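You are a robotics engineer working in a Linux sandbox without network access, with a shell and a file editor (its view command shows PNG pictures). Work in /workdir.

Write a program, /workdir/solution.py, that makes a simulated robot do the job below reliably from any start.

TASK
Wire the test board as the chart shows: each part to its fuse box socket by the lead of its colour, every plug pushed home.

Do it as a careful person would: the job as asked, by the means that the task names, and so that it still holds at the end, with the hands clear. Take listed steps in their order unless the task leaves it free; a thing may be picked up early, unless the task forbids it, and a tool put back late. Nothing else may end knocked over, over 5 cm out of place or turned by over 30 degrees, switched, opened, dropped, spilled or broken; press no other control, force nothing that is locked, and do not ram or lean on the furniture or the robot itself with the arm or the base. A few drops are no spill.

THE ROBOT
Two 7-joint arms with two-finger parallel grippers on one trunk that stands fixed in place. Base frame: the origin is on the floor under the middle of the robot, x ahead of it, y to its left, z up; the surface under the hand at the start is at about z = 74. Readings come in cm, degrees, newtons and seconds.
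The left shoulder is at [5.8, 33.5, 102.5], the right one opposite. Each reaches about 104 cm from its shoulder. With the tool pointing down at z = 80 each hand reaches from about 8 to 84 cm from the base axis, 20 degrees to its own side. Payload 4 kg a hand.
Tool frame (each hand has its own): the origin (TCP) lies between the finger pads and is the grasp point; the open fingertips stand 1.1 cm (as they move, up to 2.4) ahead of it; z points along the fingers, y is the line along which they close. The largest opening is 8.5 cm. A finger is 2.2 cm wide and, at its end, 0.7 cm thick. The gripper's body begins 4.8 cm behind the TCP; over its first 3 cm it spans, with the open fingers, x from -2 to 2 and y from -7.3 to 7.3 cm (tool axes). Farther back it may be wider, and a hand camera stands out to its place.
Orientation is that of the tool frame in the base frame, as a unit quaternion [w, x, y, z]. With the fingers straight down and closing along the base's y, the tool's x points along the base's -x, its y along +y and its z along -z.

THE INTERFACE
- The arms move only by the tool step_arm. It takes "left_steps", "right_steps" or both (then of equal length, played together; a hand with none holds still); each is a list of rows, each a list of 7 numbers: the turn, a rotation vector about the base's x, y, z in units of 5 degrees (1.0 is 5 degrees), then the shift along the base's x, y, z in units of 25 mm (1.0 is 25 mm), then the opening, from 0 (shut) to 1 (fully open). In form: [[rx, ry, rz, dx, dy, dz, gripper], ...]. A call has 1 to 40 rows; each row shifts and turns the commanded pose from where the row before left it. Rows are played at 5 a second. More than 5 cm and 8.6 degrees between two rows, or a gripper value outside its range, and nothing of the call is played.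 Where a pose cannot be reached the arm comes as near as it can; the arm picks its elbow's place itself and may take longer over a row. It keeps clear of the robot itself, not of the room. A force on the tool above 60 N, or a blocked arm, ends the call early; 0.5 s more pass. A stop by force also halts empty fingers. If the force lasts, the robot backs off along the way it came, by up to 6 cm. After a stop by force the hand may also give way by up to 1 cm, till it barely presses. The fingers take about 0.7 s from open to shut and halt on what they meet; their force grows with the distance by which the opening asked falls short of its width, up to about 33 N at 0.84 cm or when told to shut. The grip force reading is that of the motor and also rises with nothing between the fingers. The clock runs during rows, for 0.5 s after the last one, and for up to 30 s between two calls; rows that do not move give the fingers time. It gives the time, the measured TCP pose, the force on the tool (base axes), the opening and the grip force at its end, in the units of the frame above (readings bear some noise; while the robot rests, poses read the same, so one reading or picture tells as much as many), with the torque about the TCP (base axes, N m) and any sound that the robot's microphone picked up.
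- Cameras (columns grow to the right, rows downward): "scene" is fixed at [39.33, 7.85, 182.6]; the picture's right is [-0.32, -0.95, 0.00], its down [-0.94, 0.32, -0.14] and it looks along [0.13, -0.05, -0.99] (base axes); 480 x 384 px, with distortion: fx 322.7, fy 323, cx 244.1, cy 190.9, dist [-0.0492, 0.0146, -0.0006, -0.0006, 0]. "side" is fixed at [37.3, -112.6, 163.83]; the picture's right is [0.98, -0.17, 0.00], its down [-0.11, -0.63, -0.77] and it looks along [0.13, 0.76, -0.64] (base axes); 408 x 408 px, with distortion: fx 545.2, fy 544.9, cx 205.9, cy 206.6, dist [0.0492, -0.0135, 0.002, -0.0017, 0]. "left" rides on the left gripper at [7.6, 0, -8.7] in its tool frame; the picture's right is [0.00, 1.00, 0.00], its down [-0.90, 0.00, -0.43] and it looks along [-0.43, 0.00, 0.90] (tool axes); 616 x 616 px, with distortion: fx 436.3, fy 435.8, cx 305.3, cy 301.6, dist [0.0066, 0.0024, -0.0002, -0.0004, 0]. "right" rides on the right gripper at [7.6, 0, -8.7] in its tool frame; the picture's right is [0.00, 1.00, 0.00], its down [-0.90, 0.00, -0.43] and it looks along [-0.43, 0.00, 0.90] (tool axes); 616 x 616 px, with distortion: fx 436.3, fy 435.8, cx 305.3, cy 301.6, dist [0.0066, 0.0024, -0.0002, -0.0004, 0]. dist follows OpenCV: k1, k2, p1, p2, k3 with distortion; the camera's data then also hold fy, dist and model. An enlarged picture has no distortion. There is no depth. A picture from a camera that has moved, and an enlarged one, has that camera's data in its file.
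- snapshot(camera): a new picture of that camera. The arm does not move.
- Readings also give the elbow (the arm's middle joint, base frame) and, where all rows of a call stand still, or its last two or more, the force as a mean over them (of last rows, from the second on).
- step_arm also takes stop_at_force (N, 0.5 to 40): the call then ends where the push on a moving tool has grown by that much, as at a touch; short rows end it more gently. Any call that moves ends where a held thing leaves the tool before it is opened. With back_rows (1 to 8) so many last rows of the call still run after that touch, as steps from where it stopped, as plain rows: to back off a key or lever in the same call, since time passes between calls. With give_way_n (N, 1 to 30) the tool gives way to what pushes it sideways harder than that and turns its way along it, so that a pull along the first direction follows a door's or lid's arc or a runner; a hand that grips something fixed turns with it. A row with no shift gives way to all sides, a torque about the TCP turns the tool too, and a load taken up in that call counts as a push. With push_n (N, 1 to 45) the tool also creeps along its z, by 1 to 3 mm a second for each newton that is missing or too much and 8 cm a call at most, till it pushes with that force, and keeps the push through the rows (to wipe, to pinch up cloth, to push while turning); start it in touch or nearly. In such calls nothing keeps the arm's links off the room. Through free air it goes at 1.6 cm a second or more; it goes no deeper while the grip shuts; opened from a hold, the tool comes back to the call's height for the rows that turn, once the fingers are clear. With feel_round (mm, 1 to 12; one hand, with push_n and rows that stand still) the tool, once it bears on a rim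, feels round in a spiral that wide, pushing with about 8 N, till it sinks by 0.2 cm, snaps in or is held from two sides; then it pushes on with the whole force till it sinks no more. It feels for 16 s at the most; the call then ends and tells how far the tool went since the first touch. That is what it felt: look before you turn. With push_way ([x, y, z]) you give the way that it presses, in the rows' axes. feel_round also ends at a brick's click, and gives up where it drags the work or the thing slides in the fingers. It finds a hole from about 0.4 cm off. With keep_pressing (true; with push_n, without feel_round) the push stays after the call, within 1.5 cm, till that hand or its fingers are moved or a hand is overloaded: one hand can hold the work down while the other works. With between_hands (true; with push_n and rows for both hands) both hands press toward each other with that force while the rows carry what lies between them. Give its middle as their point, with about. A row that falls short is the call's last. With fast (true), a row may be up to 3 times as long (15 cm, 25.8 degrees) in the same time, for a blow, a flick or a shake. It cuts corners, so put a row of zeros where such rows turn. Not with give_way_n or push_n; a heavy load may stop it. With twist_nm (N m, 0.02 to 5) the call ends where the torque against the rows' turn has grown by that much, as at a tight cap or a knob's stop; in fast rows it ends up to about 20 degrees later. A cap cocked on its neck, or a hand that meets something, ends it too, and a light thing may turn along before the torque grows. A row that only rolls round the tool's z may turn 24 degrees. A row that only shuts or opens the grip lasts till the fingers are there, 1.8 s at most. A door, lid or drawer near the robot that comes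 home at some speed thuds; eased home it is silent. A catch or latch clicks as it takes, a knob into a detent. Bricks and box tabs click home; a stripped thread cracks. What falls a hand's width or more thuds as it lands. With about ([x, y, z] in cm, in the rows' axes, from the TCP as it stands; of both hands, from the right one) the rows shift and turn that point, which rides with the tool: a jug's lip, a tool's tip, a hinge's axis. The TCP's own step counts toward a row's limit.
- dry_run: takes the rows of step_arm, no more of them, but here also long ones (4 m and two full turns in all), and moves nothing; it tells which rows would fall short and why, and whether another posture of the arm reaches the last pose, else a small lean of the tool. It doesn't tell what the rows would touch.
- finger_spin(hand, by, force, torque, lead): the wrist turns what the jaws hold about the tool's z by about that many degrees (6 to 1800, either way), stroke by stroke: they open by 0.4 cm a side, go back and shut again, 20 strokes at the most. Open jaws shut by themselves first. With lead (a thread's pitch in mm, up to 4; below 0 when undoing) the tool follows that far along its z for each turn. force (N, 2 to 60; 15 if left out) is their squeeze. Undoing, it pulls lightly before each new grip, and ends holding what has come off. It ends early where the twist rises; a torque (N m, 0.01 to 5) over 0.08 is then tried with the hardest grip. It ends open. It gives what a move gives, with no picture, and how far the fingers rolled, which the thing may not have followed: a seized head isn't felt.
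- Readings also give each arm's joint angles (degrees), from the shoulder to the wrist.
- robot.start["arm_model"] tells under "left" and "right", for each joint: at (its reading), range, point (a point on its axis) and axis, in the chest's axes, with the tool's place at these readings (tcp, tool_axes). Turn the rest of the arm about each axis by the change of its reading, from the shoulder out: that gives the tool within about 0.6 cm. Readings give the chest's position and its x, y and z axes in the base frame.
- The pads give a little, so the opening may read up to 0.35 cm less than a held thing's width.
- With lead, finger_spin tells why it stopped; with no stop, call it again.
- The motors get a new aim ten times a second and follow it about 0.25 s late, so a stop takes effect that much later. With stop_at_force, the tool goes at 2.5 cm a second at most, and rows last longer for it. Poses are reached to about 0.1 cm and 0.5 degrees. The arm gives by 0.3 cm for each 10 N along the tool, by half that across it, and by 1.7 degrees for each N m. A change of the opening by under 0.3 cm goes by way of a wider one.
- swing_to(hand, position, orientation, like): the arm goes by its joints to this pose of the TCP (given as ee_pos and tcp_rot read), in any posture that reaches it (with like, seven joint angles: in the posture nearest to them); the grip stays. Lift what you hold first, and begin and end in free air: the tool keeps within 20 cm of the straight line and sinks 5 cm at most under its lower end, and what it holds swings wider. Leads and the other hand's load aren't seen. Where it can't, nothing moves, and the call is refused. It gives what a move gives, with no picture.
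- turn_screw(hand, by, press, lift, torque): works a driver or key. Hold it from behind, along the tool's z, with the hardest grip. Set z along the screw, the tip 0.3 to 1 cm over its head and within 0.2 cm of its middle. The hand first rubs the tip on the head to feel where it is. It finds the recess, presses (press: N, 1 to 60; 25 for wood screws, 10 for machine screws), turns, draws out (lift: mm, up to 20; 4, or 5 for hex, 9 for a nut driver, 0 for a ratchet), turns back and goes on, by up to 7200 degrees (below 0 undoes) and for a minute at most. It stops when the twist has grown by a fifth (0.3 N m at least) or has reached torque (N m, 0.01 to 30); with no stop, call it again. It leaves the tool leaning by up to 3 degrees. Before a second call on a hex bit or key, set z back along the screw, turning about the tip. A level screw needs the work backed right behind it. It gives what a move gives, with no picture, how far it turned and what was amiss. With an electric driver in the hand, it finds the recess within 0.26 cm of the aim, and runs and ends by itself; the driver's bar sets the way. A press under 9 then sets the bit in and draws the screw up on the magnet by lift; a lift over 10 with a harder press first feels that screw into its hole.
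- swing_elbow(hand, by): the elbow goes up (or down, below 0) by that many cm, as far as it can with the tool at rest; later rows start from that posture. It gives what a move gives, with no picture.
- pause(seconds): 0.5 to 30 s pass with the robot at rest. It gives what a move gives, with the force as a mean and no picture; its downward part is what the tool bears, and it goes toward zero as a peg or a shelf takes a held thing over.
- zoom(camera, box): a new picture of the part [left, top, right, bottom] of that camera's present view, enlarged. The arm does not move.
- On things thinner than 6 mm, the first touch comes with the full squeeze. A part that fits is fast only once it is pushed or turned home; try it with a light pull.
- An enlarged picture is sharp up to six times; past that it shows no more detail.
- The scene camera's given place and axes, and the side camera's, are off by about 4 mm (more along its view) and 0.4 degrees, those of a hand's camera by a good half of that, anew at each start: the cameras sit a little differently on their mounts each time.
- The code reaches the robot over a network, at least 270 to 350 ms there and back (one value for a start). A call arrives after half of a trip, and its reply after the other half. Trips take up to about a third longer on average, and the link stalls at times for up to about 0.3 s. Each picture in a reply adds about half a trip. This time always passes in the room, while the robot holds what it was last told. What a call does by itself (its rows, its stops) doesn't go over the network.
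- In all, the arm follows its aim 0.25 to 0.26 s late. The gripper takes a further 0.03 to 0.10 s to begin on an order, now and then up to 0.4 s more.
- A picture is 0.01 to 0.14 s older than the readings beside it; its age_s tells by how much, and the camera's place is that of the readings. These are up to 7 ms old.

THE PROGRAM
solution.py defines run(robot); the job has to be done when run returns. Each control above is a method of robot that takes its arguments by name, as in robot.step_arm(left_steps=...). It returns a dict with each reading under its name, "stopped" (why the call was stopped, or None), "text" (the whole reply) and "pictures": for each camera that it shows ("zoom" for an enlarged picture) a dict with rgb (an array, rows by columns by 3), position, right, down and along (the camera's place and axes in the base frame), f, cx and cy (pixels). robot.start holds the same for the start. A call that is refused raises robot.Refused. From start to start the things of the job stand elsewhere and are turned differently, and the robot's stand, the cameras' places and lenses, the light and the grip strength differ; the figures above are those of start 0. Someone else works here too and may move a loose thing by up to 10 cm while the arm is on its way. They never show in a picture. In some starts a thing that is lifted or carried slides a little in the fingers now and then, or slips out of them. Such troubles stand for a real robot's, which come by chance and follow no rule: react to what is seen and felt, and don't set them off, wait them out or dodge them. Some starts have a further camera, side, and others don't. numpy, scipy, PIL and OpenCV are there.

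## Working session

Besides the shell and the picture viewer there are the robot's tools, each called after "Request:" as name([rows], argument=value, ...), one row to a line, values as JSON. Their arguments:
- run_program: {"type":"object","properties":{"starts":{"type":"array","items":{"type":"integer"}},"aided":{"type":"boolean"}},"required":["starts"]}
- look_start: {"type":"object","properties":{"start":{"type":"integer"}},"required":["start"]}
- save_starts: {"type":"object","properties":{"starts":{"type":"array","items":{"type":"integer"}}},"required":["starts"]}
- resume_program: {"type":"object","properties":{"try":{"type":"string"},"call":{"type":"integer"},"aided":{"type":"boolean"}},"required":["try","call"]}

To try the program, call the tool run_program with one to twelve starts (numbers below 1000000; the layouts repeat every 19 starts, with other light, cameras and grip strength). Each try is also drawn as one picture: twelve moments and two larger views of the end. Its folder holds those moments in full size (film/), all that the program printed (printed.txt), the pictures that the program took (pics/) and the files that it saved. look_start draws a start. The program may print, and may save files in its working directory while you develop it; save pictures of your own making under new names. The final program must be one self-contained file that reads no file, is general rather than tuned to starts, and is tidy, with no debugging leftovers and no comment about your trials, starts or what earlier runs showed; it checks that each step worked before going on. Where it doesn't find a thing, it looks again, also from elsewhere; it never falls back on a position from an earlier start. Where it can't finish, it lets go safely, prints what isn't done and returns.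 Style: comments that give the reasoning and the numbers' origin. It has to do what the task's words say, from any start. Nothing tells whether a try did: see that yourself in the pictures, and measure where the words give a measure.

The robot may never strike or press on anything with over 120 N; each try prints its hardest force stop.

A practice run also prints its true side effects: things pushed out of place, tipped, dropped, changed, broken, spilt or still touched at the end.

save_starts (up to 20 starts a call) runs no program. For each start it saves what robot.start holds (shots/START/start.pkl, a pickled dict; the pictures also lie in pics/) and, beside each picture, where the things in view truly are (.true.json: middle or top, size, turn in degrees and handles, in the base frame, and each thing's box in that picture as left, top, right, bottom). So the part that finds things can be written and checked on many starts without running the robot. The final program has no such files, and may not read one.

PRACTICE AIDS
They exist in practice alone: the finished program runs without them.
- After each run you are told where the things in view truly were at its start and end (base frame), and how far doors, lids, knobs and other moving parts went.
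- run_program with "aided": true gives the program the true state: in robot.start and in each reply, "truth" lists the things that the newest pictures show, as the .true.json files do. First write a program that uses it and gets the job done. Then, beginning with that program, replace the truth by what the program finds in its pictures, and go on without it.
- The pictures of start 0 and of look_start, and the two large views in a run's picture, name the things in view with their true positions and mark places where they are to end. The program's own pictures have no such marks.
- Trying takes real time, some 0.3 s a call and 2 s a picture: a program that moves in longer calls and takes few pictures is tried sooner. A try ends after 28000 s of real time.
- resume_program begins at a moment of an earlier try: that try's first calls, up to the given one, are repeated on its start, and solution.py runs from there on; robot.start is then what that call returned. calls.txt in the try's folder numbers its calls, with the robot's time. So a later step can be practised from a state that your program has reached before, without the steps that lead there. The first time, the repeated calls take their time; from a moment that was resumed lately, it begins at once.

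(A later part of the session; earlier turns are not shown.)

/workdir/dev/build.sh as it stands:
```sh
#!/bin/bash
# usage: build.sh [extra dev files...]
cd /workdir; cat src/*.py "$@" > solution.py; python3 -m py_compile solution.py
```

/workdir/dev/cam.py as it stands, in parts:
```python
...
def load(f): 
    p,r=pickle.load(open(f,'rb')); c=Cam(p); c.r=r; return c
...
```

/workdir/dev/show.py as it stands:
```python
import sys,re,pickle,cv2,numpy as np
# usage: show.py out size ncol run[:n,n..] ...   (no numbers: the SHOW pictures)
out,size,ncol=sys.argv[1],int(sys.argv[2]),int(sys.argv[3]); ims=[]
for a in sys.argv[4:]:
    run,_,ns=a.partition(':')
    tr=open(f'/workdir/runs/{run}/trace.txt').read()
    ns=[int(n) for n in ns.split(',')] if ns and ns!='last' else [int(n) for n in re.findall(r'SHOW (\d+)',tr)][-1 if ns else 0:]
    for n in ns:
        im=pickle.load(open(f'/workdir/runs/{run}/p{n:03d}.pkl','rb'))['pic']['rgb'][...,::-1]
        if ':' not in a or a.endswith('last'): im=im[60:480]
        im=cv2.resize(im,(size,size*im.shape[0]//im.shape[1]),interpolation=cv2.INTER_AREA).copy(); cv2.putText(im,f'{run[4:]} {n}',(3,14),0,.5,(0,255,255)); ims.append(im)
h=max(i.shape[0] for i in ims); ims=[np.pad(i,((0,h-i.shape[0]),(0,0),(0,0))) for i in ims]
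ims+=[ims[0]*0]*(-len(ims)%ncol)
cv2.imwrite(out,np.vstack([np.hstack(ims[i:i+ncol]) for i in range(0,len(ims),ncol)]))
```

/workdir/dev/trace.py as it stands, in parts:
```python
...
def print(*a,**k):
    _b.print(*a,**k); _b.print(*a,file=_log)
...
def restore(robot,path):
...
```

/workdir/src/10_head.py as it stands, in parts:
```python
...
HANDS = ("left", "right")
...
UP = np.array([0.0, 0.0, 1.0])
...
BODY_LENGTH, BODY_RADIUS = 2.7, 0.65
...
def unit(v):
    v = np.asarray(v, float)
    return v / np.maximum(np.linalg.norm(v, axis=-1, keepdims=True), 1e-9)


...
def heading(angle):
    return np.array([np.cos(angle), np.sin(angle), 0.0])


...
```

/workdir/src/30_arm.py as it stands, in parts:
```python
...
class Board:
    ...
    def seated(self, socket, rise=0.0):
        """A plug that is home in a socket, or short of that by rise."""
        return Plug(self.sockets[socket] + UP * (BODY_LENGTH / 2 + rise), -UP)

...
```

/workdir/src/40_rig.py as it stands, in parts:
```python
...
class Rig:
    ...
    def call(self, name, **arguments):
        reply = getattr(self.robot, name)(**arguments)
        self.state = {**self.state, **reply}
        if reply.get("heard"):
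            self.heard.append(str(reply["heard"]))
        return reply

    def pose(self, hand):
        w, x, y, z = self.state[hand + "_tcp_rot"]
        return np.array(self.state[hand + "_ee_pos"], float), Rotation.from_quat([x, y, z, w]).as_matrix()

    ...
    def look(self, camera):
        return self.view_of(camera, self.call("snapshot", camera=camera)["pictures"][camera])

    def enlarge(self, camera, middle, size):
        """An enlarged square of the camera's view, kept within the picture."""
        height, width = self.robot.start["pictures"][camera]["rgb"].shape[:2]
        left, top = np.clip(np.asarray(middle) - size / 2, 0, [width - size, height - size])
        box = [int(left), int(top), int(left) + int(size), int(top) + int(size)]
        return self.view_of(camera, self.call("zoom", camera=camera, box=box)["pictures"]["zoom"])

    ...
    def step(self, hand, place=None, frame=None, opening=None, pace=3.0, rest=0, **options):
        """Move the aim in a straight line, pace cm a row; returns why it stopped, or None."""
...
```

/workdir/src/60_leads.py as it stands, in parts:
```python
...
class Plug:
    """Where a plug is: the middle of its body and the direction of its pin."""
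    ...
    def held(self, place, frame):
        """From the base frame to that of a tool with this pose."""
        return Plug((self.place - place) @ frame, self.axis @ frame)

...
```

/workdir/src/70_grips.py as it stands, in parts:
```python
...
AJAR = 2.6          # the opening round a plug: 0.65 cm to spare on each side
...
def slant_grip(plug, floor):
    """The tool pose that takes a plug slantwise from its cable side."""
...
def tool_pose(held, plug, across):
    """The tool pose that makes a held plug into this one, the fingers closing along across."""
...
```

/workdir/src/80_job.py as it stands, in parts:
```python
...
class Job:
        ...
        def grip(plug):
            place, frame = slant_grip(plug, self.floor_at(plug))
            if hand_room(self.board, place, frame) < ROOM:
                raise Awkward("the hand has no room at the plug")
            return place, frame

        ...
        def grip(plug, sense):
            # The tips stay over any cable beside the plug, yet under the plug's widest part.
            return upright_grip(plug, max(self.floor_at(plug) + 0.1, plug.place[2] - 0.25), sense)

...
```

View /workdir/v/b.png

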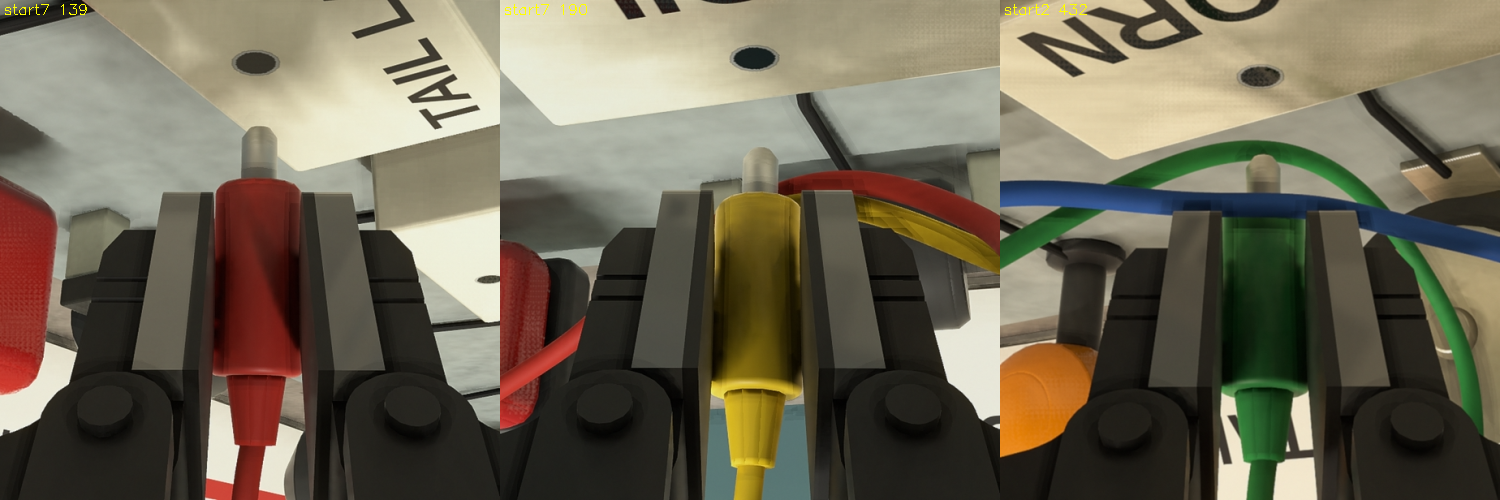

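```bash
cd /workdir && grep -v "^ *#\|REFUSED\|refused\|no clear way\|spots" runs/013_start2/trace.txt | cut -c1-150 | sed -n '/checkpoint 509/,$p' | awk '!/reach (left|right)/ || !seen++ {print} /checkpoint/{seen=0}' | head -70; echo; grep -v "^ *#\|REFUSED\|refused\|no clear way\|in hand" runs/013_start3/trace.txt | cut -c1-150 | sed -n '1,/checkpoint 2[89]/p' | head -60
```

```text
    == checkpoint 509 orange
    reach right 4.27 [ 11.  43. -12.  99. 135. -68. -41.]
orange lead: no arm has room to take the plug
    plug [34.25  2.08 74.56] [-0.64  0.77  0.  ] over floor 0.51 agreement 1.02 TRUE-mine [ 0.1  -0.14  0.14] tilt 90 mine 90
    == checkpoint 537 orange
    reach right 4.57 [ 19.  47.   0.  88. 151. -91. -26.]
    plug [30.95 -7.15 74.54] [-0.94  0.33  0.  ] over floor 0.50 agreement 1.08 TRUE-mine [ 0.02 -0.08  0.06] tilt 90 mine 90
orange lead: the plug does not lie flat
    plug [30.92 -7.15 74.59] [-0.95  0.32  0.03] over floor 0.54 agreement 1.01 TRUE-mine [ 0.05 -0.07  0.01] tilt 90 mine 88
    == checkpoint 570 orange
    reach right 4.02 [  6.  45. -23.  99. 141. -64. -47.]
    plug [32.57  3.41 74.54] [-0.67  0.74 -0.  ] over floor 0.50 agreement 1.09 TRUE-mine [-0.02 -0.06  0.16] tilt 90 mine 90
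orange lead: the plug does not lie flat
    plug [32.55  3.41 74.69] [-0.67  0.74  0.01] over floor 0.65 agreement 1.01 TRUE-mine [-0.   -0.06  0.01] tilt 90 mine 89
    == checkpoint 604 orange
    reach right 4.32 [  6.  46. -23. 100. 131. -57. -48.]
    plug [36.45  6.89 74.59] [-0.51  0.86 -0.01] over floor 0.55 agreement 1.10 TRUE-mine [-0.01 -0.05  0.01] tilt 90 mine 90
    in hand 0.00 0.82 TRUE-mine [-0.04 -0.02  0.07] tilt 90 mine 90
    in hand 0.20 0.47 TRUE-mine [-0.01  0.02  0.12] tilt 1 mine 0
    tip [-0.01 -0.11 -0.09]
    == checkpoint 637 yellow
yellow lead: the hand has no room at the plug
yellow lead: no arm has room to take the plug
    reach right 3.76 [ -36.   64.  -88.   96. -137.  -57.   39.]
    == checkpoint 669 yellow
yellow lead: the hand has no room at the plug
yellow lead: the hand has no room at the plug
    reach right 1.49 [  4.  29. -31.  93.  17.  63. -97.]
yellow lead: the plug is no longer where it was seen
    == checkpoint 684 yellow
yellow lead: the hand has no room at the plug
yellow lead: the hand has no room at the plug
    reach right 5.94 [ -16.   55.  -85.   91.   55.   86. -104.]
yellow lead: the plug is no longer where it was seen
    == checkpoint 698 yellow
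yellow lead: the hand has no room at the plug
    reach left 11.79 [ 56.  70. -53.  74. -58. -80.  65.]
yellow lead: no arm has room to take the plug
yellow lead: the plug is no longer where it was seen
    == checkpoint 711 yellow
yellow lead: the hand has no room at the plug
    reach left 11.66 [ 55.  69. -53.  75. -58. -80.  65.]
yellow lead: no arm has room to take the plug
yellow lead: the plug is no longer where it was seen
    == checkpoint 724 yellow
yellow lead: the hand has no room at the plug
    reach left 11.7 [ 56.  69. -53.  74. -58. -80.  65.]
yellow lead: no arm has room to take the plug
yellow lead: the plug is no longer where it was seen
    == checkpoint 737 yellow
yellow lead: the hand has no room at the plug
    reach left 11.8 [ 56.  70. -53.  74. -58. -80.  65.]
yellow lead: no arm has room to take the plug
yellow lead: the plug is no longer where it was seen
    == checkpoint 750 end
    SHOW 752
    socket 1 rise -0.00 agreement 0.85
    socket 4 rise -0.10 agreement 0.87
    socket 0 rise 0.10 agreement 0.81
    socket 6 rise 0.10 agreement 0.80
    socket 3 rise -0.10 agreement 0.77
    socket 7 rise -0.00 agreement 0.85
    socket 5 rise 0.10 agreement 0.85
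    socket 9 rise -0.00 agreement 0.81
8 8 [-0.  -0.1  0.1  0.1 -0.1 -0.   0.1 -0. ]

board at [56.89  5.   74.  ], turned 0.1 degrees; sockets fit to 0.12 px
['red', 'yellow', 'blue', 'green', 'orange']
    == checkpoint 36 red
    reach right 1.69 [ -4.  37. -13. 112. 107. -46. -42.]
    plug [50.13 -3.15 74.65] [0.1  0.99 0.01] over floor 0.65 agreement 1.06 TRUE-mine [-0.03 -0.02 -0.05] tilt 90 mine 90
red lead: the plug does not lie flat
    reach right 0.71 [  12.   45.  -23.   98. -128.  -89.   24.]
    plug [ 46.47 -37.21  74.6 ] [-0.11 -0.99 -0.  ] over floor 0.61 agreement 0.99 TRUE-mine [ 0.03  0.08 -0.  ] tilt 90 mine 90
    tip [ 0.03 -0.07 -0.08]
    == checkpoint 70 red
red lead: the hand has no room at the plug
    spots [(np.float64(0.6), array([ -9.97, -30.38])), (np.float64(0.6), array([-12.25, -29.22])), (np.float64(0.6), array([-14.4 , -27.82]))]
    reach right 0.86 [   4.   53.  -63.   77. -133.  -77.   44.]
    plug [50.88 -2.92 74.65] [ 0.37 -0.93 -0.04] over floor 0.65 agreement 0.94 TRUE-mine [-0.   -0.02  0.05] tilt 90 mine 88
red lead: the fingers met something beside the plug
    spots [(np.float64(0.6), array([-12.7 , -21.88])), (np.float64(0.7), array([-15., -27.])), (np.float64(0.8), array([-12.44, -24.37]))]
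    reach left 2.48 [ -17.   60.  -80.   90. -126.  -47.   10.]
    == checkpoint 107 red
    reach right 1.75 [  7.  40. -25. 113.  90. -28. -37.]
    plug [46.44  9.72 74.95] [ 0.13  0.97 -0.2 ] over floor 0.95 agreement 0.99 TRUE-mine [ 0.05  0.01 -0.03] tilt 78 mine 78
    tip [-0.02 -0.1   0.08]
    == checkpoint 137 red
    reach right 1.72 [ 12.  47. -22. 100. 111. -41. -48.]
    plug [43.76 15.32 74.67] [-0.18  0.98  0.01] over floor 0.67 agreement 1.08 TRUE-mine [-0.04  0.01  0.03] tilt 90 mine 89
red lead: a cable lies too close to the plug
    spots [(np.float64(0.6), array([ -9.97, -30.38])), (np.float64(0.6), array([-12.25, -29.22])), (np.float64(0.6), array([-14.4 , -27.82]))]
    reach right 4.17 [  28.   65.  -73.   58. -120.  -90.   18.]
    plug [43.75 15.33 74.58] [-0.18  0.98  0.02] over floor 0.58 agreement 1.00 TRUE-mine [-0.04 -0.    0.12] tilt 90 mine 89
red lead: the fingers met something beside the plug
    spots [(np.float64(0.6), array([-12.7 , -21.88])), (np.float64(0.7), array([-15., -27.])), (np.float64(0.8), array([-12.44, -24.37]))]
    reach left 2.38 [ -17.   60.  -80.   90. -126.  -47.   10.]
    == checkpoint 182 red
    reach left 3.84 [-28.  35. -29. 135. 106. -42. -20.]
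    plug [36.17  9.42 74.56] [ 0.07 -1.    0.01] over floor 0.56 agreement 0.99 TRUE-mine [-0.08  0.05  0.04] tilt 90 mine 89
red lead: a cable lies too close to the plug
    reach left 2.98 [  19.   57.   -9.   67. -147. -107.   24.]
    plug [47.63 31.15 74.58] [-0.54  0.84 -0.01] over floor 0.58 agreement 1.06 TRUE-mine [ 0.11 -0.01  0.12] tilt 90 mine 90
    tip [ 0.03  0.14 -0.03]
    == checkpoint 220 red
    reach right 1.63 [ 11.  69. -53.  59.   1.  91. 113.]
    plug [35.91  7.25 74.64] [-0.95  0.33 -0.02] over floor 0.64 agreement 1.01 TRUE-mine [ 0.06  0.02 -0.03] tilt 90 mine 89
red lead: a cable lies too close to the plug
    spots [(np.float64(0.6), array([ -9.97, -30.38])), (np.float64(0.6), array([-12.25, -29.22])), (np.float64(0.6), array([-14.4 , -27.82]))]
    reach right 1.88 [  17.   59.  -80.   86.   59.   84. -116.]
    plug [35.89  7.26 74.56] [-0.95  0.32 -0.  ] over floor 0.56 agreement 0.96 TRUE-mine [0.08 0.01 0.04] tilt 90 mine 90
red lead: the fingers met something beside the plug
    spots [(np.float64(0.6), array([-12.7 , -21.88])), (np.float64(0.7), array([-15., -27.])), (np.float64(0.8), array([-12.44, -24.37]))]
    reach left 2.38 [ -17.   60.  -80.   90. -126.  -47.   10.]
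    == checkpoint 260 red
    reach left 1.65 [-30.  37. -13. 124. 120. -58. -25.]
    plug [41.46 17.77 74.63] [ 0.08 -1.   -0.02] over floor 0.64 agreement 1.02 TRUE-mine [0.04 0.1  0.07] tilt 87 mine 89
red lead: a cable lies too close to the plug
red lead: the hand has no room at the plug
    spots [(np.float64(1.7), array([-8.51, 16.61])), (np.float64(4.5), array([-9.11, 11.03])), (np.float64(4.6), array([-9.89, 13.4 ]))]
    reach left 1.76 [-25.  55. -89. 108.  57.  79.   5.]
    plug [41.43 17.87 74.62] [ 0.08 -0.99 -0.08] over floor 0.62 agreement 0.93 TRUE-mine [ 0.06 -0.    0.08] tilt 87 mine 85
    == checkpoint 295 yellow
```

```bash
cd /workdir && for s in 0 1 2 3 4 5 6 7; do grep -B9 "fingers met" runs/013_start$s/trace.txt | grep "snaps\|stopped in" | cut -c1-200 | sed "s/^/$s/"; done
```

```text
3       #78 t=189.8 snaps right    
3       #80 t=192.1 snaps right    
3       #82 t=194.4 snaps right    
3       #85 t=200.0 step_  R [50.89, -2.79, 79.39] J [5, 61, -57, 84, -126, -64, 39] w 2.53 F [-1.9, -1.6, 2.0] stopped in row 3 (right hand): the force on the tool changed by as muc  
3       #154 t=384.9 snaps right    
3       #156 t=387.1 snaps right    
3       #158 t=389.2 snaps right    
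3       #161 t=395.0 step_  R [43.77, 15.34, 77.63] J [27, 74, -68, 65, -114, -78, 14] w 2.65 F [1.1, 0.0, -0.2] stopped in row 4 (right hand): the force on the tool changed by as muc  
3       #233 t=574.3 snaps right    
3       #235 t=576.8 snaps right    
3       #237 t=579.0 snaps right    
3       #240 t=584.9 step_  R [35.95, 7.23, 77.65] J [19, 66, -67, 93, 66, 68, -121] w 2.63 F [-0.4, 0.1, 1.1] stopped in row 4 (right hand): the force on the tool changed by as muc  
```

```bash
cd /workdir && python3 dev/show.py v/b.png 616 3 013_start3:78,154,233,80,156,235; sed -n '/#83 /,/#86 /p;/#159 /,/#162 /p;/#238 /,/#241 /p' runs/013_start3/trace.txt | cut -c1-150
```

```text
       #83 t=197.2 step_  R [50.93, -2.82, 81.86] J [5, 59, -58, 83, -128, -68, 41] w 2.55 F [-0.8, 0.4, -0.1]   
       #84 t=198.5 step_  R [50.97, -2.78, 79.37] J [6, 61, -57, 84, -126, -64, 39] w 2.61 F [-2.8, -0.7, 12.8]   
       #85 t=200.0 step_  R [50.89, -2.79, 79.39] J [5, 61, -57, 84, -126, -64, 39] w 2.53 F [-1.9, -1.6, 2.0] stopped in row 3 (right hand): the forc
red lead: the fingers met something beside the plug
       #86 t=201.8 step_  R [51.04, -2.77, 93.95] J [5, 51, -63, 74, -135, -81, 47] w 2.53 F [-0.2, 0.1, -0.5]   
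       #159 t=392.0 step_  R [43.68, 15.39, 81.84] J [28, 70, -68, 64, -118, -81, 15] w 2.65 F [-0.6, 0.1, 0.0]   
       #160 t=393.4 step_  R [43.86, 15.41, 78.6] J [27, 73, -68, 65, -115, -79, 14] w 2.65 F [-0.2, -1.2, -0.2]   
       #161 t=395.0 step_  R [43.77, 15.34, 77.63] J [27, 74, -68, 65, -114, -78, 14] w 2.65 F [1.1, 0.0, -0.2] stopped in row 4 (right hand): the for
red lead: the fingers met something beside the plug
       #162 t=397.3 step_  R [43.78, 15.39, 94.05] J [30, 62, -72, 54, -123, -93, 21] w 2.65 F [0.3, 0.8, 0.0]   
       #238 t=581.8 step_  R [35.93, 7.21, 81.72] J [18, 63, -70, 92, 62, 72, -119] w 2.63 F [-0.6, -0.5, -0.3]   
       #239 t=583.1 step_  R [36.04, 7.22, 78.37] J [19, 65, -67, 92, 64, 68, -120] w 2.63 F [0.5, -0.7, 0.0]   
       #240 t=584.9 step_  R [35.95, 7.23, 77.65] J [19, 66, -67, 93, 66, 68, -121] w 2.63 F [-0.4, 0.1, 1.1] stopped in row 4 (right hand): the force
red lead: the fingers met something beside the plug
       #241 t=587.3 step_  R [35.95, 7.22, 94.11] J [18, 53, -76, 83, 52, 84, -112] w 2.63 F [-0.2, -0.2, -0.7]   
```

View /workdir/v/b.png

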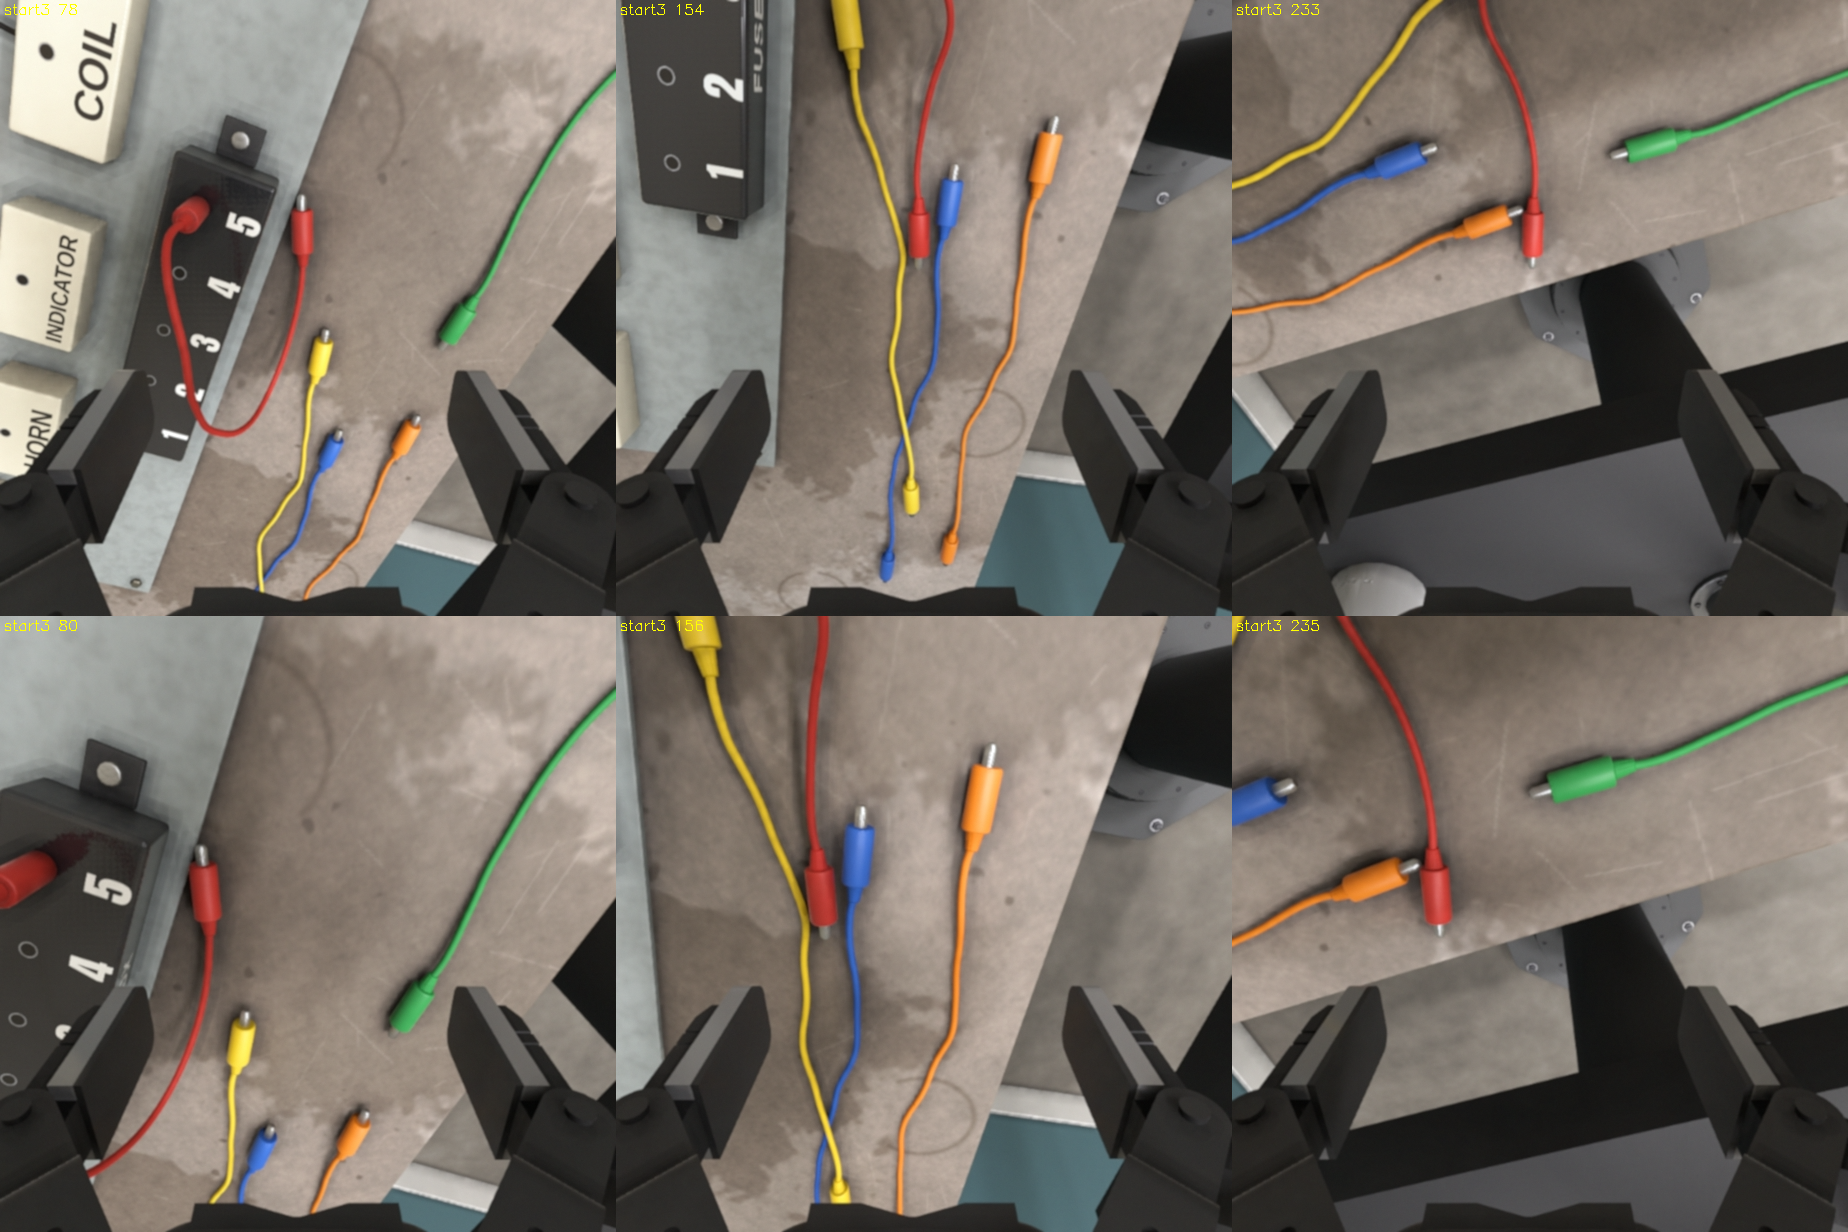

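```bash
cd /workdir && cat > v/t2.py <<'EOF'
exec(open('/workdir/dev/load.py').read())
for s in range(8):
    fs=sorted(glob.glob(f'runs/013_start{s}/p[0-9]*.pkl'))
    seen={}
    for f in fs[-3:]:
        tr=pickle.load(open(f,'rb'))['truth']
        tr=tr['things'] if isinstance(tr,dict) else tr
        for t in tr:
            if 'plug' in t['name']: seen[(t['name'][:3],round(t['centre'][0]),round(t['centre'][1]))]=t
    if s==0: print(list(seen.values())[0]); print([t for t in tr if 'plug' not in t['name']][:3])
    print(s,[(k[0],t['centre'],t.get('tilt')) for k,t in sorted(seen.items())])
EOF
python3 v/t2.py
```

```text
{'name': 'blue bullet plug', 'centre': [70.5, 20.0, 78.3], 'size': [1.3, 1.3, 4.6], 'yaw': 103.0, 'tilt': 2, 'foot_top_z': [76.0, 80.6]}
[{'name': 'blue lead', 'centre': [68.7, 9.3, 81.1], 'corners': [[61.9, -1.1, 81.4], [62.0, -1.1, 81.9], [72.1, 17.8, 83.1], [70.8, 20.1, 81.7]], 'top_z': 83.1}, {'name': 'green lead', 'centre': [70.1, 6.2, 80.6], 'corners': [[61.9, 3.0, 81.1], [62.0, 2.9, 82.0], [76.0, 8.4, 78.9], [76.0, 8.4, 79.3]], 'top_z': 83.4}, {'name': 'orange lead', 'centre': [70.6, -8.4, 81.4], 'corners': [[61.9, -9.1, 81.4], [76.6, -10.1, 79.8], [76.1, -8.0, 81.8], [61.9, -9.0, 81.0]], 'top_z': 83.5}]
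0 [('blu', [61.9, -1.0, 78.9], 1), ('blu', [70.5, 20.0, 78.3], 2), ('gre', [61.9, 3.0, 79.0], 0), ('gre', [70.5, 7.5, 78.3], 0), ('ora', [61.9, -9.0, 78.9], 0), ('ora', [70.5, -5.0, 78.3], 0), ('red', [61.9, -13.0, 78.9], 0), ('red', [70.5, -29.9, 78.4], 3), ('yel', [61.9, -5.0, 78.9], 1), ('yel', [70.5, -17.5, 78.3], 1)]
1 [('blu', [56.9, 4.1, 78.9], 2), ('blu', [65.5, 25.0, 78.3], 0), ('gre', [56.9, 8.0, 78.9], 0), ('gre', [65.4, 12.6, 78.3], 2), ('ora', [56.9, -4.0, 78.9], 0), ('ora', [65.5, 0.0, 78.3], 2), ('red', [56.9, -8.0, 78.9], 1), ('red', [65.5, -25.0, 78.3], 1), ('yel', [56.9, 0.0, 78.9], 1), ('yel', [65.4, -12.5, 78.3], 2)]
2 [('blu', [51.9, -5.9, 78.9], 2), ('blu', [60.5, 15.0, 78.3], 0), ('gre', [52.0, -2.0, 79.0], 2), ('gre', [60.5, 2.5, 78.3], 1), ('ora', [51.9, -14.0, 79.0], 1), ('ora', [60.5, -10.0, 78.3], 0), ('red', [51.9, -18.0, 78.9], 1), ('red', [60.5, -35.0, 78.3], 1), ('yel', [43.7, -35.9, 74.7], 90), ('yel', [47.2, -13.3, 75.9], 36)]
3 [('blu', [56.9, 9.0, 78.9], 0), ('blu', [65.4, 29.9, 78.4], 4), ('gre', [56.9, 13.0, 78.9], 0), ('gre', [65.4, 17.5, 78.4], 3), ('ora', [56.9, 1.0, 78.9], 0), ('ora', [65.5, 5.0, 78.3], 1), ('red', [56.9, -3.1, 79.0], 3), ('red', [65.5, -20.0, 78.3], 0), ('yel', [56.8, 5.0, 79.0], 3), ('yel', [65.5, -7.5, 78.3], 1)]
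4 [('blu', [61.8, 4.1, 79.0], 2), ('blu', [70.5, 25.0, 78.3], 0), ('gre', [61.9, 8.0, 78.9], 1), ('gre', [70.5, 12.5, 78.3], 1), ('ora', [61.9, -3.9, 78.9], 1), ('ora', [70.5, 0.0, 78.3], 0), ('red', [61.9, -8.0, 79.0], 2), ('red', [70.5, -25.0, 78.3], 1), ('yel', [61.9, 0.0, 78.9], 1), ('yel', [70.5, -12.5, 78.3], 0)]
5 [('blu', [51.9, 4.0, 78.9], 1), ('blu', [60.5, 25.0, 78.3], 0), ('gre', [51.9, 8.0, 78.9], 0), ('gre', [60.5, 12.5, 78.3], 1), ('ora', [56.0, -3.3, 75.0], 90), ('ora', [60.4, -0.1, 78.4], 3), ('red', [51.9, -8.0, 78.9], 0), ('red', [60.5, -25.0, 78.3], 0), ('yel', [51.9, 0.0, 79.0], 2), ('yel', [60.5, -12.5, 78.4], 1)]
6 [('blu', [51.9, 4.0, 78.9], 1), ('blu', [60.5, 25.0, 78.3], 0), ('gre', [51.9, 8.0, 78.9], 1), ('gre', [60.4, 12.6, 78.3], 3), ('ora', [51.9, -4.0, 78.9], 0), ('ora', [60.4, 0.0, 78.3], 2), ('red', [51.9, -8.0, 79.1], 2), ('red', [60.4, -24.9, 78.4], 3), ('yel', [51.8, 0.0, 79.0], 2), ('yel', [60.5, -12.5, 78.4], 0)]
7 [('blu', [56.9, 4.0, 78.9], 1), ('blu', [65.6, 25.0, 78.4], 2), ('gre', [56.9, 8.0, 78.9], 1), ('gre', [65.4, 12.5, 78.4], 2), ('ora', [56.9, -4.0, 78.9], 1), ('ora', [65.4, 0.0, 78.3], 2), ('red', [56.9, -8.0, 78.9], 1), ('red', [65.5, -25.0, 78.5], 1), ('yel', [56.9, 0.0, 78.9], 0), ('yel', [65.5, -12.5, 78.3], 1)]
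```

```bash
cd /workdir && sed -n 139,144p runs/013_start7/calls.txt | cut -c1-200; cat > dev/e7.py <<'EOF'
def run(robot):
    job,what=restore(robot,'/workdir/runs/013_start7/ck114.pkl')
    rig=job.rig; hand=job.hand='right'; rig.ncall=141; rig.aim={h:rig.pose(h) for h in HANDS}; rig.grip['right']=0
    def tr():
        rig.look(hand); t=rig.truth; t=t['things'] if isinstance(t,dict) else t
        print([(x['centre'],x.get('tilt'),x.get('foot_top_z')) for x in t if x['name']=='red bullet plug'],rig.pose(hand)[0],rig.heard)
    tr()
    p,f=rig.pose(hand)
    rig.step(hand,opening=AJAR,rest=1); tr()
    level=Plug(UP*BODY_RADIUS,heading(0)); held=level.held(*slant_grip(level,0.0))
    place,frame=tool_pose(held,job.board.seated(9),unit(f[:,1]*[1,1,0]))
    rig.step(hand,place+UP*.3,frame); rig.step(hand,opening=0,rest=1); tr()
    r=rig.call('step_arm',right_steps=[[0.0]*7]*8,push_n=14,push_way=[0,0,-1]); rig.aim[hand]=rig.pose(hand); print(r['text'][:600]); tr()
    rig.step(hand,opening=AJAR,rest=1); tr()
EOF
ls runs/013_start7/ck*; dev/build.sh dev/trace.py dev/e7.py
```

```text
139 311.8 s zoom
140 313.2 s step_arm
141 324.8 s step_arm
142 326.3 s step_arm
143 328.2 s step_arm
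144 329.7 s step_arm
runs/013_start7/ck038.pkl
runs/013_start7/ck061.pkl
runs/013_start7/ck089.pkl
runs/013_start7/ck114.pkl
runs/013_start7/ck145.pkl
runs/013_start7/ck170.pkl
runs/013_start7/ck203.pkl
runs/013_start7/ck228.pkl
runs/013_start7/ck255.pkl
runs/013_start7/ck282.pkl
runs/013_start7/ck309.pkl
runs/013_start7/ck343.pkl
runs/013_start7/ck370.pkl
runs/013_start7/ck398.pkl
runs/013_start7/ck421.pkl
runs/013_start7/ck452.pkl
runs/013_start7/ck475.pkl
runs/013_start7/ck502.pkl
```

Request:
resume_program(try="013_start7", call=141, aided=true)

```text
start 7: the program ran to its end; ended at 339 s after 10 calls; force stops 0; side effects: none; picture: runs/014_start7/film.png
truly, at the start (base frame, cm): blue lead middle [34.5, 16.5, 74.3]; blue bullet plug middle [34.6, 33.7, 74.6], turned 179.0 degrees; blue bullet plug middle [34.5, -0.6, 74.6], turned 0.0 degrees; green lead middle [50.3, -26.9, 74.3]; green bullet plug middle [46.3, -10.2, 74.6], turned 14.0 degrees; green bullet plug middle [54.2, -43.6, 74.6], turned -167.0 degrees; orange lead middle [39.2, 23.6, 74.3]; orange bullet plug middle [38.6, 40.7, 74.6], turned -178.0 degrees; orange bullet plug middle [39.9, 6.4, 74.6], turned 3.0 degrees; yellow lead middle [49.2, 24.4, 74.3]; yellow bullet plug middle [53.8, 41.0, 74.6], turned 158.0 degrees; yellow bullet plug middle [45.5, 7.7, 74.6], turned -14.0 degrees; red lead middle [50.0, -17.4, 74.4]; red bullet plug middle [46.8, -0.7, 74.6], turned 12.0 degrees; red bullet plug middle [53.6, -34.1, 74.7], turned -156.0 degrees
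truly, at the end (base frame, cm): blue lead middle [64.0, 13.9, 83.4]; blue bullet plug middle [65.5, 25.0, 78.3], turned 77.0 degrees; blue bullet plug middle [56.9, 4.0, 78.9], turned 115.0 degrees; green lead middle [50.3, -26.9, 74.3]; green bullet plug middle [46.4, -10.2, 74.7], turned 26.0 degrees; green bullet plug middle [54.3, -43.6, 74.7], turned 176.0 degrees; orange lead middle [39.7, 23.6, 74.3]; orange bullet plug middle [38.6, 40.7, 74.7], turned 180.0 degrees; orange bullet plug middle [39.9, 6.4, 74.7], turned 1.0 degrees; yellow lead middle [49.2, 24.5, 74.3]; yellow bullet plug middle [53.7, 41.0, 74.7], turned 147.0 degrees; yellow bullet plug middle [45.4, 7.7, 74.7], turned -8.0 degrees; red lead middle [63.7, -14.8, 85.8]; red bullet plug middle [56.9, -8.0, 78.9], turned 10.0 degrees; red bullet plug middle [65.5, -24.9, 78.7], turned -95.0 degrees
[([56.9, -8.0, 78.9], 0, [76.6, 81.2]), ([65.8, -24.5, 78.7], 15, [76.2, 81.1])] [ 64.72 -26.27  79.68] ['snap']
[([56.9, -8.0, 78.9], 0, [76.6, 81.2]), ([65.5, -24.9, 78.8], 3, [76.5, 81.1])] [ 64.69 -26.32  79.7 ] ['snap']
[([56.9, -8.0, 78.9], 0, [76.6, 81.2]), ([65.5, -24.9, 78.8], 3, [76.5, 81.1])] [ 64.77 -26.12  79.74] ['snap']
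t: 335.8
left_ee_pos: [33.95, 56.01, 114.0]
left_tcp_rot: [0.0, -0.423, 0.906, -0.001]
left_ft_force: [0.9, -0.6, -0.6]
left_mean force: [0.09, -0.01, 0.3]
left_torque: [0.01, 0.01, 0.02]
left_grip_width: 8.52
left_finger_force: 0.0
left_joint angles: [-94.3, 21.9, -81.1, 80.6, 21.7, 95.5, 146.0]
left_elbow: [3.84, 48.15, 141.63]
right_ee_pos: [64.77, -26.13, 79.6]
right_tcp_rot: [0.263, -0.468, 0.831, 0.146]
right_ft_force: [-4.1, -1.3, 13.5]
right_mean force: [-3.83, -1.59, 12.38]
right_torque: [0.07, 0.11, 0.05]
right_grip_width: 1.28
right_finger_force: 21.7
right_joint angles: [-42.1, 67.
[([56.9, -8.0, 78.9], 0, [76.6, 81.2]), ([65.5, -24.9, 78.7], 3, [76.4, 81.0])] [ 64.77 -26.13  79.6 ] ['snap']
[([56.9, -8.0, 78.9], 0, [76.6, 81.2]), ([65.5, -24.9, 78.7], 3, [76.4, 81.0])] [ 64.77 -26.14  79.6 ] ['snap']
```

```bash
cd /workdir && cat runs/014_start7/trace.txt | cut -c1-220 | grep "#"; cat runs/014_start7/calls.txt | tail -14; ls runs/014_start7
```

```text
       #142 t=326.9 snaps right    
       #143 t=329.8 step_  R [64.69, -26.32, 79.7] J [-42, 68, -62, 94, -134, -31, 34] w 2.6 F [-0.27, 0.09, 0.19]   
       #144 t=329.8 snaps right    
       #145 t=331.4 step_  R [64.75, -26.12, 79.7] J [-42, 67, -62, 94, -134, -31, 33] w 2.6 F [-0.8, 0.4, -0.1]   
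       #146 t=332.8 step_  R [64.77, -26.12, 79.74] J [-42, 67, -62, 94, -134, -31, 33] w 1.28 F [-0.04, 0.01, -0.02]   
       #147 t=332.8 snaps right    
       #148 t=335.8 step_  R [64.77, -26.13, 79.6] J [-42, 68, -62, 94, -134, -31, 33] w 1.28 F [-3.83, -1.59, 12.38]   
       #149 t=335.8 snaps right    
       #150 t=338.2 step_  R [64.77, -26.14, 79.6] J [-42, 68, -62, 94, -134, -31, 33] w 2.59 F [0.26, 0.04, 0.07]   
       #151 t=338.2 snaps right    
138 307.4 s step_arm
139 307.8 s zoom
140 309.2 s step_arm
141 326.9 s step_arm
142 327.3 s snapshot
143 329.8 s step_arm
144 330.1 s snapshot
145 331.4 s step_arm
146 332.8 s step_arm
147 333.2 s snapshot
148 335.8 s step_arm
149 336.1 s snapshot
150 338.2 s step_arm
151 338.6 s snapshot
calls.txt
film
film.png
p142.pkl
p144.pkl
p147.pkl
p149.pkl
p151.pkl
pics
printed.txt
solution.py
trace.txt
```

```bash
cd /workdir && cat > dev/e7.py <<'EOF'
def run(robot):
    job,what=restore(robot,'/workdir/runs/013_start7/ck114.pkl')
    rig=job.rig; hand=job.hand='right'; rig.ncall=141; rig.aim={h:rig.pose(h) for h in HANDS}; rig.grip['right']=0; rig.heard=[]
    def tr(s):
        r=rig.state; f=r.get('right_mean force')
        rig.enlarge(hand,(308,330),240); t=rig.truth; t=t['things'] if isinstance(t,dict) else t
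        print(s,[(x['centre'],x.get('tilt'),x.get('foot_top_z')) for x in t if x['name']=='red bullet plug'][-1:],rig.pose(hand)[0],f,rig.heard)
    tr('start')
    p,f=rig.pose(hand)
    rig.step(hand,opening=AJAR,rest=1); tr('open')
    level=Plug(UP*BODY_RADIUS,heading(0)); held=level.held(*slant_grip(level,0.0))
    place,frame=tool_pose(held,job.board.seated(9),unit(f[:,1]*[1,1,0]))
    rig.step(hand,place+UP*.7,frame); rig.step(hand,opening=0,rest=1); tr('shut')
    for n in (10,14,18,22,28):
        r=rig.call('step_arm',right_steps=[[0.0]*7]*8,push_n=n,push_way=[0,0,-1]); rig.aim[hand]=rig.pose(hand); tr(n)
    rig.step(hand,opening=AJAR,rest=1); tr('open')
EOF
dev/build.sh dev/trace.py dev/e7.py
```

```text
(no output)
```

Request:
resume_program(try="013_start7", call=141, aided=true)

```text
start 7: the program ran to its end; ended at 352 s after 18 calls; force stops 0; side effects: none; picture: runs/015_start7/film.png
truly, at the start (base frame, cm): blue lead middle [34.5, 16.5, 74.3]; blue bullet plug middle [34.6, 33.7, 74.6], turned 179.0 degrees; blue bullet plug middle [34.5, -0.6, 74.6], turned 0.0 degrees; green lead middle [50.3, -26.9, 74.3]; green bullet plug middle [46.3, -10.2, 74.6], turned 14.0 degrees; green bullet plug middle [54.2, -43.6, 74.6], turned -167.0 degrees; orange lead middle [39.2, 23.6, 74.3]; orange bullet plug middle [38.6, 40.7, 74.6], turned -178.0 degrees; orange bullet plug middle [39.9, 6.4, 74.6], turned 3.0 degrees; yellow lead middle [49.2, 24.4, 74.3]; yellow bullet plug middle [53.8, 41.0, 74.6], turned 158.0 degrees; yellow bullet plug middle [45.5, 7.7, 74.6], turned -14.0 degrees; red lead middle [50.0, -17.4, 74.4]; red bullet plug middle [46.8, -0.7, 74.6], turned 12.0 degrees; red bullet plug middle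 [53.6, -34.1, 74.7], turned -156.0 degrees
truly, at the end (base frame, cm): blue lead middle [64.0, 13.9, 83.4]; blue bullet plug middle [65.5, 25.0, 78.3], turned 77.0 degrees; blue bullet plug middle [56.9, 4.0, 78.9], turned 115.0 degrees; green lead middle [50.3, -26.9, 74.3]; green bullet plug middle [46.4, -10.2, 74.7], turned 26.0 degrees; green bullet plug middle [54.3, -43.6, 74.7], turned 176.0 degrees; orange lead middle [39.7, 23.6, 74.3]; orange bullet plug middle [38.6, 40.7, 74.7], turned 180.0 degrees; orange bullet plug middle [39.9, 6.4, 74.7], turned 1.0 degrees; yellow lead middle [49.2, 24.5, 74.3]; yellow bullet plug middle [53.7, 41.0, 74.7], turned 147.0 degrees; yellow bullet plug middle [45.4, 7.7, 74.7], turned -8.0 degrees; red lead middle [63.8, -14.9, 85.6]; red bullet plug middle [56.9, -8.0, 78.9], turned 10.0 degrees; red bullet plug middle [65.6, -24.9, 78.3], turned -95.0 degrees
start [([65.8, -24.5, 78.7], 15, [76.2, 81.1])] [ 64.72 -26.27  79.68] [-0.82, -1.15, 7.32] []
open [([65.5, -24.9, 78.8], 3, [76.5, 81.1])] [ 64.72 -26.27  79.62] [-0.13, -0.27, 0.04] []
shut [([65.5, -24.9, 78.8], 3, [76.5, 81.1])] [ 64.78 -26.11  80.14] [-0.32, -0.13, 0.13] []
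10 [([65.5, -24.9, 78.7], 3, [76.4, 81.0])] [ 64.77 -26.11  80.07] [-2.82, -0.93, 9.09] []
14 [([65.5, -24.9, 78.3], 3, [76.0, 80.7])] [ 64.75 -26.16  79.66] [-3.34, -1.15, 11.92] ['snap']
18 [([65.5, -24.9, 78.3], 3, [76.0, 80.7])] [ 64.75 -26.16  79.66] [-5.14, -2.27, 17.03] ['snap']
22 [([65.6, -24.9, 78.3], 3, [76.0, 80.7])] [ 64.76 -26.16  79.62] [-6.75, -2.74, 21.36] ['snap']
28 [([65.6, -24.9, 78.3], 3, [76.0, 80.7])] [ 64.76 -26.17  79.61] [-8.72, -3.6, 27.53] ['snap']
open [([65.6, -24.9, 78.3], 3, [76.0, 80.7])] [ 64.77 -26.18  79.61] [0.17, -0.22, 0.34] ['snap']
```

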